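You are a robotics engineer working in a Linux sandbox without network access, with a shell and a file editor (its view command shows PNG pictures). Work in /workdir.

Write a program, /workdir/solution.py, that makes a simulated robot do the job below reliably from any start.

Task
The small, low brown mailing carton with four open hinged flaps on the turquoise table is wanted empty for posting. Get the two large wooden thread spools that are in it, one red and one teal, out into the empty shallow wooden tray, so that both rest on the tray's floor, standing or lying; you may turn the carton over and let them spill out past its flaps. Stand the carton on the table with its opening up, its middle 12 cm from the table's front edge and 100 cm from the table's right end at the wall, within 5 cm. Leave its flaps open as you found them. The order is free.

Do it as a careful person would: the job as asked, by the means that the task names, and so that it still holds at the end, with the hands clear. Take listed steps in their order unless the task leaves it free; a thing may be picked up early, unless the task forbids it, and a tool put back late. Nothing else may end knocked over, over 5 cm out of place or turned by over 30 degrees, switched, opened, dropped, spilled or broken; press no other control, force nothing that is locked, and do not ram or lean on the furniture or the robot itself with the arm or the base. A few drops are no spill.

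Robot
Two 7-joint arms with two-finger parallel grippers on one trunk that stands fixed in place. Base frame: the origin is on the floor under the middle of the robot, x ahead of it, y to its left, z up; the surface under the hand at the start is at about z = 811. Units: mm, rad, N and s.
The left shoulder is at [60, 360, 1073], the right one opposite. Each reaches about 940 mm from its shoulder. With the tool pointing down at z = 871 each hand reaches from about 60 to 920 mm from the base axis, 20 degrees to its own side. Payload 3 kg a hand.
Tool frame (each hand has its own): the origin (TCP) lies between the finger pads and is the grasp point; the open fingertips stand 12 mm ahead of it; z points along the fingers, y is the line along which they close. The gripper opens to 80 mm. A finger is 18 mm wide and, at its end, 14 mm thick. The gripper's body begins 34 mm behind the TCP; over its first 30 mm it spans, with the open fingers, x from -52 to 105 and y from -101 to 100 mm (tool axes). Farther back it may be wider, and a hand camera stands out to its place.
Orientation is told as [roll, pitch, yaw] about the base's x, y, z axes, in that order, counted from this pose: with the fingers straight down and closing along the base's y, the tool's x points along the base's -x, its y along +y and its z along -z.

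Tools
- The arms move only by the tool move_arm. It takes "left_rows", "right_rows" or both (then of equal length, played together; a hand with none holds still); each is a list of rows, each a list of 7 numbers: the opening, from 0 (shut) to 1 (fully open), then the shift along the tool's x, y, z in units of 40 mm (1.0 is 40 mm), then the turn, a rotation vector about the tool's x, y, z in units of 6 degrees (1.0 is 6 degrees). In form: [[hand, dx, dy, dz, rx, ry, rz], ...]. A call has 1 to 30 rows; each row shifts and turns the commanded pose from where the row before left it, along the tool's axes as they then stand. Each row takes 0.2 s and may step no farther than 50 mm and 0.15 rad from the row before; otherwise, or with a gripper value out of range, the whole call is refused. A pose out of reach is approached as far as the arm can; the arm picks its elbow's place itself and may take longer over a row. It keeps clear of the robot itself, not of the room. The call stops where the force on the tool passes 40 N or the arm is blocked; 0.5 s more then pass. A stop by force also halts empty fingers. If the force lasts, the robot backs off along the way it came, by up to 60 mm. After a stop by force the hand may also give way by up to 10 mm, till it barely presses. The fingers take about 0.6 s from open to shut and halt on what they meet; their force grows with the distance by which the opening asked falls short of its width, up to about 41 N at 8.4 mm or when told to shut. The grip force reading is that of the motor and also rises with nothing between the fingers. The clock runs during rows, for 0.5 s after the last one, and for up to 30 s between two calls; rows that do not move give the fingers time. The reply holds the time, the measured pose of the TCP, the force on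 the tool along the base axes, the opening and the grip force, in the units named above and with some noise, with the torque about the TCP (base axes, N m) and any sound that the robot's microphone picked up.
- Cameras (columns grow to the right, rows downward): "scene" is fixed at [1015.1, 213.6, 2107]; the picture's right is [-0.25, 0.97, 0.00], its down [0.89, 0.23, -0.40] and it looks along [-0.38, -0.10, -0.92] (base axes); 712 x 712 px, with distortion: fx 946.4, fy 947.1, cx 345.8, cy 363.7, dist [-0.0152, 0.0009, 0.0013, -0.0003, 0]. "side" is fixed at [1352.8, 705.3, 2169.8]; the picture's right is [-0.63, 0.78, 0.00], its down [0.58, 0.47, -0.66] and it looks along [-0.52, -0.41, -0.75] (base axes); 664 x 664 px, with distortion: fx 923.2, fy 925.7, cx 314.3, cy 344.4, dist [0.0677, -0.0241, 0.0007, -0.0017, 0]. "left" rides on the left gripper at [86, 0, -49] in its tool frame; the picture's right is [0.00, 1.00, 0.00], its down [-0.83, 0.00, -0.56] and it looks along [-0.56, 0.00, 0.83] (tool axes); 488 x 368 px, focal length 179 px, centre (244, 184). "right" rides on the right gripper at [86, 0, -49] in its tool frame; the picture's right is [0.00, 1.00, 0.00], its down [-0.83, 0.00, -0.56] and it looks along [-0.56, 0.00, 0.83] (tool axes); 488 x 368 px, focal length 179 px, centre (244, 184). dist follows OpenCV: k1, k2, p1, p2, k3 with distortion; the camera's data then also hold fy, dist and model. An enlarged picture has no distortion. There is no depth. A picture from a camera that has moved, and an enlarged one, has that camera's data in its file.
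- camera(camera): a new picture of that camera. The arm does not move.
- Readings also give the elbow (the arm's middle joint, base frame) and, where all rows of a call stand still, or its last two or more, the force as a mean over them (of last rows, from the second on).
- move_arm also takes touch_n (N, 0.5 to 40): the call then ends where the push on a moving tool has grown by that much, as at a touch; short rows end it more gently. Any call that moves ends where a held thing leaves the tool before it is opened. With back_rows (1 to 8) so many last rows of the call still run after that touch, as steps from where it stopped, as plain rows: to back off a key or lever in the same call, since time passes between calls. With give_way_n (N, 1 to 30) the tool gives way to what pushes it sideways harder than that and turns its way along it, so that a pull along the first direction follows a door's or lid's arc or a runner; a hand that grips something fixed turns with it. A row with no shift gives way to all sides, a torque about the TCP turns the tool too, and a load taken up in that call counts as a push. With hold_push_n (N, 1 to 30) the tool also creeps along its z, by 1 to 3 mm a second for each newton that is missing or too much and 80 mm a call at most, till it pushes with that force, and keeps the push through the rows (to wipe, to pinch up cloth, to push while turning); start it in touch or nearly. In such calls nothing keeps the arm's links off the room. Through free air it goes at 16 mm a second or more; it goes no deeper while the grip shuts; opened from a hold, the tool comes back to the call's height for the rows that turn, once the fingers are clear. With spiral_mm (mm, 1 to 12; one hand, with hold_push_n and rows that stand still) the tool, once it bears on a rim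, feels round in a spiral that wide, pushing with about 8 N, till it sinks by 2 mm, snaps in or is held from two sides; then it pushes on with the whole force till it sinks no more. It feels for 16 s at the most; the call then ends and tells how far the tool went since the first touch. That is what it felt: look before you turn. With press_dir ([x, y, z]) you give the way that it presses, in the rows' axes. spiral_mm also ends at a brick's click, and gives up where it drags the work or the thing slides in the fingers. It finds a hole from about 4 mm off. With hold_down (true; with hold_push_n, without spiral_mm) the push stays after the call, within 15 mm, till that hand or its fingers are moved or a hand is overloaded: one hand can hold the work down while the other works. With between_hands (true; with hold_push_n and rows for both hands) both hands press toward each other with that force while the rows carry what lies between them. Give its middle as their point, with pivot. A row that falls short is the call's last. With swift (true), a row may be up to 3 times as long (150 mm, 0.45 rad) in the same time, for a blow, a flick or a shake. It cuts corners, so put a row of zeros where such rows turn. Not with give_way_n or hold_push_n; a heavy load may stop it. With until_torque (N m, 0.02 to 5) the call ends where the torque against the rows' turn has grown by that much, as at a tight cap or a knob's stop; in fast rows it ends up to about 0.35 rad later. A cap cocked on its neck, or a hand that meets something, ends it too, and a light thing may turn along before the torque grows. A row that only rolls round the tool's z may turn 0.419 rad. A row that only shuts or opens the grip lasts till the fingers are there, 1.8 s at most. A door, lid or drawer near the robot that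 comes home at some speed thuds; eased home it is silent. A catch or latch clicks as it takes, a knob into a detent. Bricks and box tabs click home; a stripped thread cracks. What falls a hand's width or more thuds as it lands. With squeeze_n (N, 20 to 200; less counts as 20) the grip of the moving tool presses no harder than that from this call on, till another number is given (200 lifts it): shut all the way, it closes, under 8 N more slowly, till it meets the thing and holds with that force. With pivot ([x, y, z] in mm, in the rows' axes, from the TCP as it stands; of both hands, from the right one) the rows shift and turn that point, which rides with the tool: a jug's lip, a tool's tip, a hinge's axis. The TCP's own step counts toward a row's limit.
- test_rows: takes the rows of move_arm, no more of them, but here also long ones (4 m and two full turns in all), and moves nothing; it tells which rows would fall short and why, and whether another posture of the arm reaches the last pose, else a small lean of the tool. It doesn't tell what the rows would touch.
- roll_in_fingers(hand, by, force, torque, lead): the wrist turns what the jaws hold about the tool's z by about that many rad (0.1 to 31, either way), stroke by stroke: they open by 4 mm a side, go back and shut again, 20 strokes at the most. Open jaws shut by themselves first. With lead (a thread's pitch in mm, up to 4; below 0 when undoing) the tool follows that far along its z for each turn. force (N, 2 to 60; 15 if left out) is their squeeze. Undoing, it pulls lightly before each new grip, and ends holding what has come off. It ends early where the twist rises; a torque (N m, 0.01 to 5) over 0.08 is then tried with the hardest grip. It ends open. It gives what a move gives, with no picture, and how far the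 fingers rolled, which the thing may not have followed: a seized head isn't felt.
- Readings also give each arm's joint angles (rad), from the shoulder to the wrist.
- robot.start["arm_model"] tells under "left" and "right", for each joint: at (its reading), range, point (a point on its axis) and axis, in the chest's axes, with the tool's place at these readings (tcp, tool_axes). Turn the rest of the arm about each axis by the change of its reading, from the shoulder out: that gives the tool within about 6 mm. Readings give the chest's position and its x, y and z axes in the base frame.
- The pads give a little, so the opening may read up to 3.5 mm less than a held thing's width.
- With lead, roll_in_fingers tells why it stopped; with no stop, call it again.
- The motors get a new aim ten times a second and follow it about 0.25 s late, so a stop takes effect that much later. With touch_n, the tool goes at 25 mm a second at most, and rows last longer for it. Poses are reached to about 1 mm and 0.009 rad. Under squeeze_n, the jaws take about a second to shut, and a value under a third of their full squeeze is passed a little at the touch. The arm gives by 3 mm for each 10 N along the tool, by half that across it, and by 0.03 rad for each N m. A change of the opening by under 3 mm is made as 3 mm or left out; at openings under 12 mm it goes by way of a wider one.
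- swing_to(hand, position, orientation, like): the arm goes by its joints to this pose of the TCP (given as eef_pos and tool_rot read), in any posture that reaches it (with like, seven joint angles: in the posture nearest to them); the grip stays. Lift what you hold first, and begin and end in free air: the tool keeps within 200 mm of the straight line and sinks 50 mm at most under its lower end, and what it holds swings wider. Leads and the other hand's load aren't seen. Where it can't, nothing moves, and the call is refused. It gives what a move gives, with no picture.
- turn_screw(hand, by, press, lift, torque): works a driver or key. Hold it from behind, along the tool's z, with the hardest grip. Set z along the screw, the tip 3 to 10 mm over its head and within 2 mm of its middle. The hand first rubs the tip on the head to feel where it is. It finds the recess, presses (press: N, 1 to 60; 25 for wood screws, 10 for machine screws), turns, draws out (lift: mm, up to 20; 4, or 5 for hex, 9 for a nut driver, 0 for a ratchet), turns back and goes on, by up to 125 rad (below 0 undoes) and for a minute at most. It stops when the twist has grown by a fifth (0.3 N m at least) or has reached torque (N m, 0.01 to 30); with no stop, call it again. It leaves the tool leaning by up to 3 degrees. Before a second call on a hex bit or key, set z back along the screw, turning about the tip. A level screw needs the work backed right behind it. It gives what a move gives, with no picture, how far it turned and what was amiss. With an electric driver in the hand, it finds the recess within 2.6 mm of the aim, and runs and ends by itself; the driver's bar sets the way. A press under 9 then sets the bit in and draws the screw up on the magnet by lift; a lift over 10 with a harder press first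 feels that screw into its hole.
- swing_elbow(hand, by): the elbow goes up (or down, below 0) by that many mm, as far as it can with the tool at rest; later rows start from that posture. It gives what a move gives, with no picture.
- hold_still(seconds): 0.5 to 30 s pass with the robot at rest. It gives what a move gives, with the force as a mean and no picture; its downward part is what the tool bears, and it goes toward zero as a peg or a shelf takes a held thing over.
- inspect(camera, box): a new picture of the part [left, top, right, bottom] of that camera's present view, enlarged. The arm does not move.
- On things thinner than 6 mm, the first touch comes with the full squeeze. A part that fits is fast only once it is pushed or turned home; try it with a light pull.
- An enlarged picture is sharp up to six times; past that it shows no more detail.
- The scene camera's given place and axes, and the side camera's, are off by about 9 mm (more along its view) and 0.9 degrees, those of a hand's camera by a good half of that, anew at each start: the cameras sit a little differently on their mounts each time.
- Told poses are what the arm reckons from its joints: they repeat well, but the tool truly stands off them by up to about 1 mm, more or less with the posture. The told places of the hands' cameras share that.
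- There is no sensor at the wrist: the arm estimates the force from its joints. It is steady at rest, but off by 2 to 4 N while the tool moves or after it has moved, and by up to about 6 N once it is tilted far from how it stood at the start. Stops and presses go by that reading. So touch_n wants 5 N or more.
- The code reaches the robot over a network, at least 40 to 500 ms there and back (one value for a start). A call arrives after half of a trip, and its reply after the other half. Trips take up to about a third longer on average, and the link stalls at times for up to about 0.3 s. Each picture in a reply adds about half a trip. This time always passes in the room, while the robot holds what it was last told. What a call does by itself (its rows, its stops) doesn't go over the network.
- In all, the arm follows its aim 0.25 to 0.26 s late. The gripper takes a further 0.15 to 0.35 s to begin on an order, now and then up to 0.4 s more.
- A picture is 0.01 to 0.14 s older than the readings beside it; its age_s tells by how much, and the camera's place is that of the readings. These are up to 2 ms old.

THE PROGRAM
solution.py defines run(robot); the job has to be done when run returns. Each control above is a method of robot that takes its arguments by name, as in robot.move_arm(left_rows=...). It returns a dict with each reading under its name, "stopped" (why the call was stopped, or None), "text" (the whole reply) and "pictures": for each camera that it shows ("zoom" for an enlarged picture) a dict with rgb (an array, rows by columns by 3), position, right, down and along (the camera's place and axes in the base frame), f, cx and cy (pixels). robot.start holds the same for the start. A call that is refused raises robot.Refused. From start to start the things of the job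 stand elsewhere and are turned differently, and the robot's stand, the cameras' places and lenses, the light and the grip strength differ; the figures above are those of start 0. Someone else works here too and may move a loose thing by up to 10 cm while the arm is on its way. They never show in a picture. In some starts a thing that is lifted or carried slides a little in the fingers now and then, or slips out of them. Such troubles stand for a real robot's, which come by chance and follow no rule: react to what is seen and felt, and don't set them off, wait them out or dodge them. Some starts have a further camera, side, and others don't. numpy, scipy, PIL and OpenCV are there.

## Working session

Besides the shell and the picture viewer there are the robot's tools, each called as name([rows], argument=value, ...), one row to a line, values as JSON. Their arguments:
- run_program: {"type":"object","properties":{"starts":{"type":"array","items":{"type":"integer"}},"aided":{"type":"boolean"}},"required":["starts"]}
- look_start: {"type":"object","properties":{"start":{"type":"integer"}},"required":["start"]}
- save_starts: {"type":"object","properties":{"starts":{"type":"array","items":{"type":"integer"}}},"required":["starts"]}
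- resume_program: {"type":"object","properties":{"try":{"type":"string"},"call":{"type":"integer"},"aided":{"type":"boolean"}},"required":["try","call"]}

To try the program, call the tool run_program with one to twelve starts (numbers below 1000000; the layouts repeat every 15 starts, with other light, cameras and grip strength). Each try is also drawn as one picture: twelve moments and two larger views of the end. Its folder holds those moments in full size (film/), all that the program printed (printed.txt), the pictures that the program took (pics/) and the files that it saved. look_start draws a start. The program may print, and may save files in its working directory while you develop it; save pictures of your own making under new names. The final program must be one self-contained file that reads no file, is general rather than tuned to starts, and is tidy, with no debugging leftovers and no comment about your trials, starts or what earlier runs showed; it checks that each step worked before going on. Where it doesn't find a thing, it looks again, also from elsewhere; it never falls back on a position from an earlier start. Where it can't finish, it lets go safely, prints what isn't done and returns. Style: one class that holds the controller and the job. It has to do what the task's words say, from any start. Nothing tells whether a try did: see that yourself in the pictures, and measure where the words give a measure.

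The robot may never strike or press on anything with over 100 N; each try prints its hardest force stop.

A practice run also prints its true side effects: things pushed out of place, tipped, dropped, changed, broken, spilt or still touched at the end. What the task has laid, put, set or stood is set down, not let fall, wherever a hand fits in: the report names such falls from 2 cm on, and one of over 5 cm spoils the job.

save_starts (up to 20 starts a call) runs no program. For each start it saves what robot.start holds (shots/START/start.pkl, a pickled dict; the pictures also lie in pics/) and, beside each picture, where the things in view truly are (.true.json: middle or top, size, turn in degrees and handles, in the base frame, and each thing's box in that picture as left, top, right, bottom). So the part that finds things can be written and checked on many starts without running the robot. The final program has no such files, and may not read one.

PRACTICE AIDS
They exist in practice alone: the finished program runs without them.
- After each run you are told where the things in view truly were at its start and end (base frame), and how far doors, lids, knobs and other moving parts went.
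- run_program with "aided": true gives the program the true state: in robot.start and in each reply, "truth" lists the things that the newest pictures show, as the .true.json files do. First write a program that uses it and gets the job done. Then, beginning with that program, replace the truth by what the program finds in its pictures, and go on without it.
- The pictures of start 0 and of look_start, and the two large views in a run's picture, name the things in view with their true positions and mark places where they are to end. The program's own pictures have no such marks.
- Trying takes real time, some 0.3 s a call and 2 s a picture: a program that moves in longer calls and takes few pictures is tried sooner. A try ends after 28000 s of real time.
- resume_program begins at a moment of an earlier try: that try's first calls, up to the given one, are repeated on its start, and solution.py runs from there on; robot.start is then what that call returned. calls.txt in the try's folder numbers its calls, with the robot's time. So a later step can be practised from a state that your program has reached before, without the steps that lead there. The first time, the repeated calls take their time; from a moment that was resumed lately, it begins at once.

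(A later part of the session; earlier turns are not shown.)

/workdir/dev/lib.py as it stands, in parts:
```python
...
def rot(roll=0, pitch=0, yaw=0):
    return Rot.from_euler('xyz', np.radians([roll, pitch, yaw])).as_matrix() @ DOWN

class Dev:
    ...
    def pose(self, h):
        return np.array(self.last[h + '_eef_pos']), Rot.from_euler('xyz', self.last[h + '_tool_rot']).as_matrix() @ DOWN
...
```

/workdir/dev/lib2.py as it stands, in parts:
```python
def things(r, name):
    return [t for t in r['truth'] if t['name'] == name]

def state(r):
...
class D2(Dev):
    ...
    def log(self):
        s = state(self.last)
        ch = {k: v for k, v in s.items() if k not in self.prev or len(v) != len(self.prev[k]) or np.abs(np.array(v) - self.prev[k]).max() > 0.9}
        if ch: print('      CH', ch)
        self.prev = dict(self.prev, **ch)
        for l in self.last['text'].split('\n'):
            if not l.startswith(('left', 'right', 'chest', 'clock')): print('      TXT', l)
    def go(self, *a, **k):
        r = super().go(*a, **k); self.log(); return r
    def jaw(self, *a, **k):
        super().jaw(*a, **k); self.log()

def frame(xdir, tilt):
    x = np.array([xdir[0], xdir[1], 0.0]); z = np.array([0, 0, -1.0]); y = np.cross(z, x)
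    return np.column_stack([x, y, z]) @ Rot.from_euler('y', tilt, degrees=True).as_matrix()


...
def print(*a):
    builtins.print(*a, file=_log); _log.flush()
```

run_program(starts=[0], aided=true)

```text
start 0: the program ran to its end; ended at 49 s after 26 calls; force stops 0; side effects: parcel tipped; parcel left is still touched; picture: runs/005_start0/film.png
truly, at the start (base frame, mm): large wooden thread spool middle [630.0, 87.0, 843.0], turned -91.0 degrees; wool tray top [615.0, -220.0, 816.0], turned -90.0 degrees; large wooden thread spool middle [574.0, 88.0, 843.0], turned -91.0 degrees; mailing carton middle [602.0, 88.0, 859.0], turned -91.0 degrees; turquoise table top top [840.0, -50.0, 811.0], turned -90.0 degrees; mailing carton left flap middle [605.0, 222.0, 943.0], turned to 110.0 degrees (shut 0.0, open 170.0); cream sewing machine pattern dial middle [779.0, 192.0, 991.0], turned to 0.0 degrees (shut 0.0, open 90.0); small plastic thread spool middle [840.0, 275.0, 1072.0], turned -11.0 degrees; mailing carton right flap middle [599.0, -47.0, 943.0], turned to 110.0 degrees (shut 0.0, open 170.0); cream sewing machine start button middle [795.0, 432.0, 1011.0], slid to -0.0 (shut 0.0, open 4.0); mailing carton back flap middle [702.0, 86.0, 948.0], turned to 110.0 degrees (shut 0.0, open 170.0); cream sewing machine stitch length dial middle [779.0, 192.0, 916.0], turned to 90.0 degrees (shut 0.0, open 180.0); mailing carton front flap middle [476.0, 90.0, 919.0], turned to 165.2 degrees (shut 0.0, open 170.0); cream sewing machine handwheel middle [840.0, 130.0, 991.0], turned to 0.0 degrees (shut 0.0, open 360.0); cream sewing machine foot lifter middle [798.0, 465.0, 986.0], turned to 0.0 degrees (shut 0.0, open 55.0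); cream sewing machine middle [840.0, 310.0, 935.0], turned -90.0 degrees
truly, at the end (base frame, mm): large wooden thread spool middle [638.0, 154.0, 944.0], turned -124.0 degrees; wool tray top [615.0, -220.0, 816.0], turned -90.0 degrees; large wooden thread spool middle [571.0, 155.0, 944.0], turned -57.0 degrees; mailing carton middle [606.0, 189.0, 1037.0], turned -91.0 degrees; turquoise table top top [840.0, -50.0, 811.0], turned -90.0 degrees; mailing carton left flap middle [606.0, 223.0, 1203.0], turned to 170.0 degrees (shut 0.0, open 170.0); mailing carton back flap middle [704.0, 110.0, 1081.0], turned to 110.1 degrees (shut 0.0, open 170.0); mailing carton front flap middle [479.0, 138.0, 1067.0], turned to 165.5 degrees (shut 0.0, open 170.0); small plastic thread spool middle [840.0, 275.0, 1072.0], turned -11.0 degrees; cream sewing machine pattern dial middle [779.0, 192.0, 991.0], turned to 0.0 degrees (shut 0.0, open 90.0); mailing carton right flap middle [604.0, 50.0, 961.0], turned to 110.5 degrees (shut 0.0, open 170.0); cream sewing machine handwheel middle [840.0, 130.0, 991.0], turned to 0.0 degrees (shut 0.0, open 360.0); cream sewing machine start button middle [795.0, 432.0, 1011.0], slid to -0.0 (shut 0.0, open 4.0); cream sewing machine stitch length dial middle [779.0, 192.0, 916.0], turned to 90.0 degrees (shut 0.0, open 180.0); cream sewing machine foot lifter middle [798.0, 465.0, 986.0], turned to 0.0 degrees (shut 0.0, open 55.0); wall calendar middle [569.0, -741.0, 1419.0], turned 180.0 degrees
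truly, parts that move: mailing carton left flap turns from 0 (shut) to 170 (open) degrees: 110 at the start, 96.8 to 170 on the way, 170 at the end; cream sewing machine pattern dial turns from 0 (shut) to 90 (open) degrees: 0 at the start, 0 to 0 on the way, 0 at the end; mailing carton right flap turns from 0 (shut) to 170 (open) degrees: 110 at the start, 110 to 110.5 on the way, 110.5 at the end; cream sewing machine start button slides from 0 (shut) to 4 (open) mm: -0 at the start, -0 to -0 on the way, -0 at the end; mailing carton back flap turns from 0 (shut) to 170 (open) degrees: 110 at the start, 110 to 110.1 on the way, 110.1 at the end; cream sewing machine stitch length dial turns from 0 (shut) to 180 (open) degrees: 90 at the start, 90 to 90 on the way, 90 at the end; mailing carton front flap turns from 0 (shut) to 170 (open) degrees: 165.2 at the start, 165.2 to 165.5 on the way, 165.5 at the end; cream sewing machine handwheel turns from 0 (shut) to 360 (open) degrees: 0 at the start, 0 to 0 on the way, 0 at the end
```

```bash
cd /workdir; d=$(ls -d runs/* | tail -1); cut -c1-220 $d/log.txt | sed 's/ang err//; s/stopped None//'
```

```text
      CH {'spool0': [630.0, 87.0, 843.0, 0], 'spool1': [574.0, 88.0, 843.0, 0], 'carton': [602.0, 88.0, 859.0, -91.0, 0], 'tray': [615.0, -220.0, 816.0, -90.0], 'flaps': [165.2, 110.0, 110.0, 110.0]}
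right go [ 380 -520 1200] -> [ 379.8 -520.3 1200.1]  0.31 F [-0.7, 1.2, 0.8] w 80.0  t 2.7 []
      CH {'flaps': [165.2, 110.0, 110.0]}
left go [ 605.1  263.4 1056.2] -> [ 604.7  263.3 1056.8]  0.24 F [-2.1, -1.9, -0.3] w 80.0  t 4.2 []
left jaw 50 -> 50.0 0.1 F [-2.7, -2.1, -0.1] None
left go [604.5 229.2 962.3] -> [604.1 228.8 962.2]  0.41 F [-1.1, 0.4, -1.6] w 50.0  t 7.1 []
      CH {'flaps': [165.2, 110.0, 110.0, 110.0]}
left jaw 0 -> 3.3 41.1 F [-0.7, 0.6, -2.1] None
F0 [-0.5, 0.7, -2.1] [-0.03, -0.14, 0.12]
left go [604.5 229.2 982.3] -> [604.6 229.2 982. ]  0.27 F [-3.0, 0.6, -2.0] w 3.3  t 12.8 []
      CH {'spool0': [631.0, 93.0, 853.0, 5], 'spool1': [575.0, 94.0, 853.0, 5], 'carton': [603.0, 92.0, 869.0, -91.0, 5], 'flaps': [165.3, 110.0, 114.8]}
left go [ 604.5  229.2 1012.3] -> [ 604.8  230.2 1013.3]  0.54 F [-2.5, -0.7, -1.3] w 3.3  t 14.2 []
      CH {'spool0': [633.0, 104.0, 869.0, 13], 'spool1': [577.0, 105.0, 869.0, 13], 'carton': [605.0, 101.0, 885.0, -91.0, 13], 'flaps': [165.3, 110.0, 123.2, 110.0]}
left go [ 604.5  229.2 1062.3] -> [ 603.7  228.4 1062.2]  0.31 F [-0.1, -0.5, -3.4] w 3.3  t 16.1 []
      CH {'spool0': [632.0, 128.0, 895.0, 27], 'spool1': [576.0, 128.0, 895.0, 27], 'carton': [604.0, 121.0, 909.0, -90.0, 27], 'flaps': [165.3, 110.0, 137.1, 110.0]}
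left go [ 604.5  229.2 1112.3] -> [ 605.2  228.9 1111.8]  0.5 F [-1.5, -1.8, -4.5] w 3.3  t 17.9 []
      CH {'spool0': [631.0, 112.0, 849.0, 49], 'spool1': [574.0, 113.0, 849.0, 49], 'carton': [605.0, 164.0, 933.0, -91.0, 49], 'flaps': [165.3, 110.0, 159.1, 110.1]}
left go [ 604.5  229.2 1162.3] -> [ 604.   229.1 1162.8]  0.3 F [-2.4, 1.4, -4.3] w 3.3  t 19.7 []
      CH {'spool0': [633.0, 155.0, 885.0, 61], 'spool1': [576.0, 156.0, 885.0, 61], 'carton': [605.0, 189.0, 978.0, -90.0, 61], 'flaps': [165.4, 110.0, 170.0, 110.1]}
left go [ 604.5  229.2 1222.3] -> [ 604.6  229.3 1221.5]  0.14 F [-0.5, -1.7, -4.4] w 3.3  t 21.6 []
      CH {'spool0': [633.0, 154.0, 945.0, 60], 'spool1': [576.0, 155.0, 944.0, 60], 'carton': [606.0, 188.0, 1037.0, -90.0, 60]}
F1 [-0.6, -1.8, -4.2] [0.35, -0.05, -0.14]
ANG 15
left go [ 604.5  213.4 1225.8] -> [ 605.4  213.5 1226.8]  0.63 F [-1.1, -0.8, -3.1] w 3.3  t 25.8 []
      CH {'spool0': [633.0, 208.0, 940.0, 75], 'spool1': [576.0, 209.0, 940.0, 75], 'carton': [606.0, 219.0, 1037.0, -91.0, 75]}
ANG 30
left go [ 604.5  197.2 1225.1] -> [ 603.9  197.2 1225.2]  0.39 F [-1.8, -0.8, -2.5] w 3.3  t 27.7 []
      CH {'spool0': [641.0, 256.0, 944.0, 87], 'spool1': [571.0, 257.0, 943.0, 87], 'carton': [606.0, 246.0, 1042.0, -89.0, 87], 'flaps': [165.4, 110.1, 166.9, 110.2]}
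ANG 45
left go [ 604.5  181.8 1220.2] -> [ 604.4  181.7 1219.7]  0.14 F [-1.8, 0.1, -2.8] w 3.3  t 29.6 []
      CH {'spool0': [636.0, 255.0, 942.0, 87], 'spool1': [569.0, 256.0, 942.0, 87], 'carton': [604.0, 245.0, 1041.0, -100.0, 87], 'flaps': [165.4, 110.1, 151.9, 110.2]}
ANG 60
left go [ 604.5  168.1 1211.5] -> [ 604.3  167.8 1211.1]  0.34 F [-1.6, 0.1, -2.2] w 3.3  t 31.4 []
      CH {'spool0': [635.0, 256.0, 942.0, 87], 'spool1': [567.0, 257.0, 943.0, 87], 'carton': [603.0, 246.0, 1041.0, -109.0, 87], 'flaps': [165.4, 110.1, 137.3, 110.3]}
ANG 75
left go [ 604.5  157.2 1199.6] -> [ 605.3  156.8 1199.4]  0.33 F [-1.0, -0.5, -2.3] w 3.3  t 33.2 []
      CH {'spool0': [637.0, 257.0, 942.0, 87], 'spool1': [570.0, 257.0, 943.0, 87], 'carton': [605.0, 246.0, 1041.0, -102.0, 87], 'flaps': [165.4, 110.1, 122.2, 110.3]}
ANG 90
left go [ 604.5  149.7 1185.2] -> [ 603.6  150.1 1185.3]  0.25 F [-1.7, -2.0, -2.2] w 3.3  t 35.1 []
      CH {'spool0': [634.0, 257.0, 942.0, 87], 'spool1': [566.0, 258.0, 943.0, 87], 'carton': [602.0, 247.0, 1041.0, -109.0, 87], 'flaps': [165.4, 110.1, 107.5, 110.3]}
ANG 100
left go [ 604.5  146.9 1174.8] -> [ 604.8  147.1 1175. ]  0.23 F [-0.4, 1.6, -1.1] w 3.3  t 36.6 []
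      CH {'spool0': [635.0, 256.0, 942.0, 87], 'spool1': [568.0, 256.0, 943.0, 87], 'carton': [603.0, 246.0, 1041.0, -104.0, 87], 'flaps': [165.4, 110.1, 96.8, 110.3]}
ANG 75
left go [ 604.5  157.2 1199.6] -> [ 605.2  157.2 1198.3]  0.22 F [-1.7, 2.4, -3.1] w 3.3  t 39.1 []
      CH {'spool0': [636.0, 202.0, 936.0, 73], 'spool1': [569.0, 203.0, 936.0, 73], 'carton': [604.0, 216.0, 1034.0, -92.0, 73], 'flaps': [165.4, 110.1, 108.3, 110.4]}
ANG 60
left go [ 604.5  168.1 1211.5] -> [ 604.1  167.3 1211.8]  0.38 F [0.8, -0.3, -1.0] w 3.3  t 40.9 []
      CH {'spool0': [633.0, 199.0, 937.0, 72], 'spool1': [566.0, 199.0, 938.0, 72], 'carton': [602.0, 213.0, 1036.0, -94.0, 72], 'flaps': [165.4, 110.1, 122.7, 110.4]}
ANG 45
left go [ 604.5  181.8 1220.2] -> [ 604.6  182.5 1220.4]  0.14 F [-0.7, 0.4, -3.2] w 3.3  t 42.9 []
      CH {'spool0': [637.0, 200.0, 937.0, 73], 'spool1': [569.0, 201.0, 938.0, 73], 'carton': [604.0, 215.0, 1036.0, -92.0, 73], 'flaps': [165.4, 110.1, 137.7, 110.4]}
ANG 30
left go [ 604.5  197.2 1225.1] -> [ 604.7  197.5 1224.8]  0.18 F [-0.7, 0.1, -3.9] w 3.3  t 44.8 []
      CH {'spool0': [637.0, 201.0, 937.0, 73], 'spool1': [570.0, 201.0, 938.0, 73], 'carton': [605.0, 215.0, 1036.0, -92.0, 73], 'flaps': [165.4, 110.1, 152.7, 110.4]}
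ANG 15
left go [ 604.5  213.4 1225.8] -> [ 603.6  213.2 1226.4]  0.28 F [-1.4, -1.9, -2.5] w 3.3  t 46.6 []
      CH {'spool0': [637.0, 198.0, 938.0, 72], 'spool1': [570.0, 200.0, 938.0, 72], 'carton': [605.0, 214.0, 1037.0, -91.0, 72], 'flaps': [165.5, 110.1, 167.4, 110.5]}
ANG 0
left go [ 604.5  229.2 1222.3] -> [ 605.1  229.1 1222.3]  0.42 F [-1.5, -2.3, -2.7] w 3.3  t 48.5 []
      CH {'spool0': [638.0, 155.0, 943.0, 61], 'spool1': [570.0, 156.0, 943.0, 61], 'carton': [605.0, 189.0, 1037.0, -91.0, 61], 'flaps': [165.5, 110.1, 170.0, 110.5]}
```

```bash
cd /workdir; cat > dev/e4.py <<'E'
def run(robot):
    d = D2(robot)
    d.log()
    def carton():
        c = things(d.last, 'mailing carton')[0]
        a = np.radians(c['yaw'])
        return np.array(c['centre']), np.array([np.sin(a), -np.cos(a), 0])
    def creep(h, p, R, step=45):
        p0 = d.pose(h)[0]; n = max(1, int(np.linalg.norm(p - p0) / step))
        for i in range(1, n + 1):
            d.go(h, p0 + (p - p0) * i / n, R, step=25)
    c, f = carton()
    h = 'left' if f[1] > 0.5 or c[1] > 150 else 'right'
    o = 'right' if h == 'left' else 'left'
    d.go(o, [420, 450 if o == 'left' else -450, 1200], rot())
    for k in range(3):
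        def pick():
            c, f = carton()
            sp = [np.array(t['centre']) for t in things(d.last, 'large wooden thread spool') if t['tilt'] < 10]
            sp = [s for s in sp if abs(np.cross(f, s - c)[2]) < 14 and -32 < (s - c) @ f < 70]
            if not sp: return None, None
            s = max(sp, key=lambda s: (s - c) @ f)
            near = (s - c) @ f > -10
            R = frame(f, 13 if near else -3)
            return np.array([s[0], s[1], 861 if near else 868]) + (0 if near else 2 * f), R
        p, R = pick()
        if p is None: break
        d.go(h, [p[0], p[1], 1100], R)
        creep(h, np.array([p[0], p[1], 925]), R, 40)
        d.last = robot.hold_still(seconds=2); d.log()
        p2, R2 = pick()
        if p2 is None or np.linalg.norm(p2 - p) > 4:
            d.go(h, [p[0], p[1], 1060], R); continue
        d.go(h, p, R, touch_n=8)
        d.jaw(h, 0)
        dz = p[2] - 815
        creep(h, np.array([p[0], p[1], 1005 + dz]), R)
        def place():
            tr = np.array([t for t in things(d.last, 'wool tray') if 'top' in t][0]['top'])
            return tr + ([-60, 95 - 55 * min(k, 1), 0] if h == 'left' else [-30 + 60 * min(k, 1), -30, 0])
        q = place()
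        creep(h, np.array([q[0], q[1], 1005 + dz]), R, 60)
        q = place()
        creep(h, np.array([q[0], q[1], 816 + dz + 15]), R, 60)
        d.go(h, [q[0], q[1], 816 + dz - 3], R, touch_n=6)
        d.jaw(h, 80)
        d.go(h, [q[0], q[1], 1060], R)
    tb = np.array(things(d.last, 'turquoise table top')[0]['top'])
    goal = tb + [-230, 300, 0]
    def flap():
        c, f = carton()
        s = np.cross([0, 0, 1.0], f)
        opts = [(-f, 85, 909), (s, 120, 904), (-s, 120, 904)]
        n, r, z = max(opts, key=lambda o: o[0] @ [-1, -0.8, 0])
        up = n * np.sin(np.radians(20)) + np.array([0, 0, np.cos(np.radians(20))])
        p = np.array([c[0], c[1], z]) + n * r + up * 66
        zt = -up; x = np.cross([0, 0, 1.0], n)
        Rc = d.pose(h)[1]
        if x @ Rc[:, 0] + 0.5 * x @ [-1, -0.3 if h == 'right' else 0.3, 0] < 0: x = -x
        return p, np.column_stack([x, np.cross(zt, x), zt]), up
    print('FLAP')
    for i in range(2):
        p, R, up = flap()
        d.go(h, p + up * 100, R)
        d.go(h, p + up * 45, R)
        d.last = robot.hold_still(seconds=2); d.log()
        if np.linalg.norm(flap()[0] - p) < 4: break
    d.go(h, p, R, touch_n=8)
    d.jaw(h, 0)
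    c, f = carton()
    if abs(f[1]) > 0.7: goal[0] -= 5
    sh = goal - c; sh[2] = 0
    creep(h, d.pose(h)[0] + sh, R)
    d.jaw(h, 50)
    d.go(h, d.pose(h)[0] + up * 100, R)
    print('goal', goal, state(d.last))
E
cat dev/lib.py dev/lib2.py dev/e4.py > solution.py
cat > dev/events.py <<'E'
import sys,re,ast,numpy as np
for dname in sys.argv[1:]:
    L=open(dname+'/log.txt').read().split('\n')
    print('==',dname)
    held=False; off=None; prev={}; last=''; tcp=None
    for l in L:
        m=re.match(r'(left|right) go .*-> \[(.*?)\].* w ([\d.]+) stopped (.*) t ([\d.]+)',l)
        if m:
            tcp=np.array(m[2].split(),float); w=float(m[3]); t=m[5]
            if m[4]!='None' and 'changed by as much' not in m[4]: print('   STOP',t,tcp,m[4][:150])
        m=re.match(r'(left|right) jaw (\d+) -> ([\d.]+) ([\d.]+)',l)
        if m:
            held=m[2]=='0'; off=None
            if held: print('   grip',m[3],m[4],tcp)
        if 'TXT' in l and 'changed by as much' not in l: print('   ',l.strip()[:200])
        if 'CH' in l:
            ch=ast.literal_eval(l.split('CH')[1].strip())
            for k,v in ch.items():
                if k=='flaps': continue
                v=np.array(v)
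                if k in prev:
                    if held and tcp is not None and (np.linalg.norm(v[:3]-tcp)<45 or k=='carton'):
                        o=v[:3]-tcp
                        if off is not None and np.linalg.norm(o-off)>2.5: print('   slide',k,t,tcp,np.round(o-off,1),v[3:])
                        off=o
                    elif np.abs(v-prev[k]).max()>3 and not any(np.abs(v-p).max()<3 for kk,p in prev.items() if len(p)==len(v)): print('   MOVE',k,t,'tcp',tcp,prev[k],'->',v,'held' if held else '')
                prev[k]=v
        if l.startswith('goal'): print('  ',l[:260])
E
```

```text
(no output)
```

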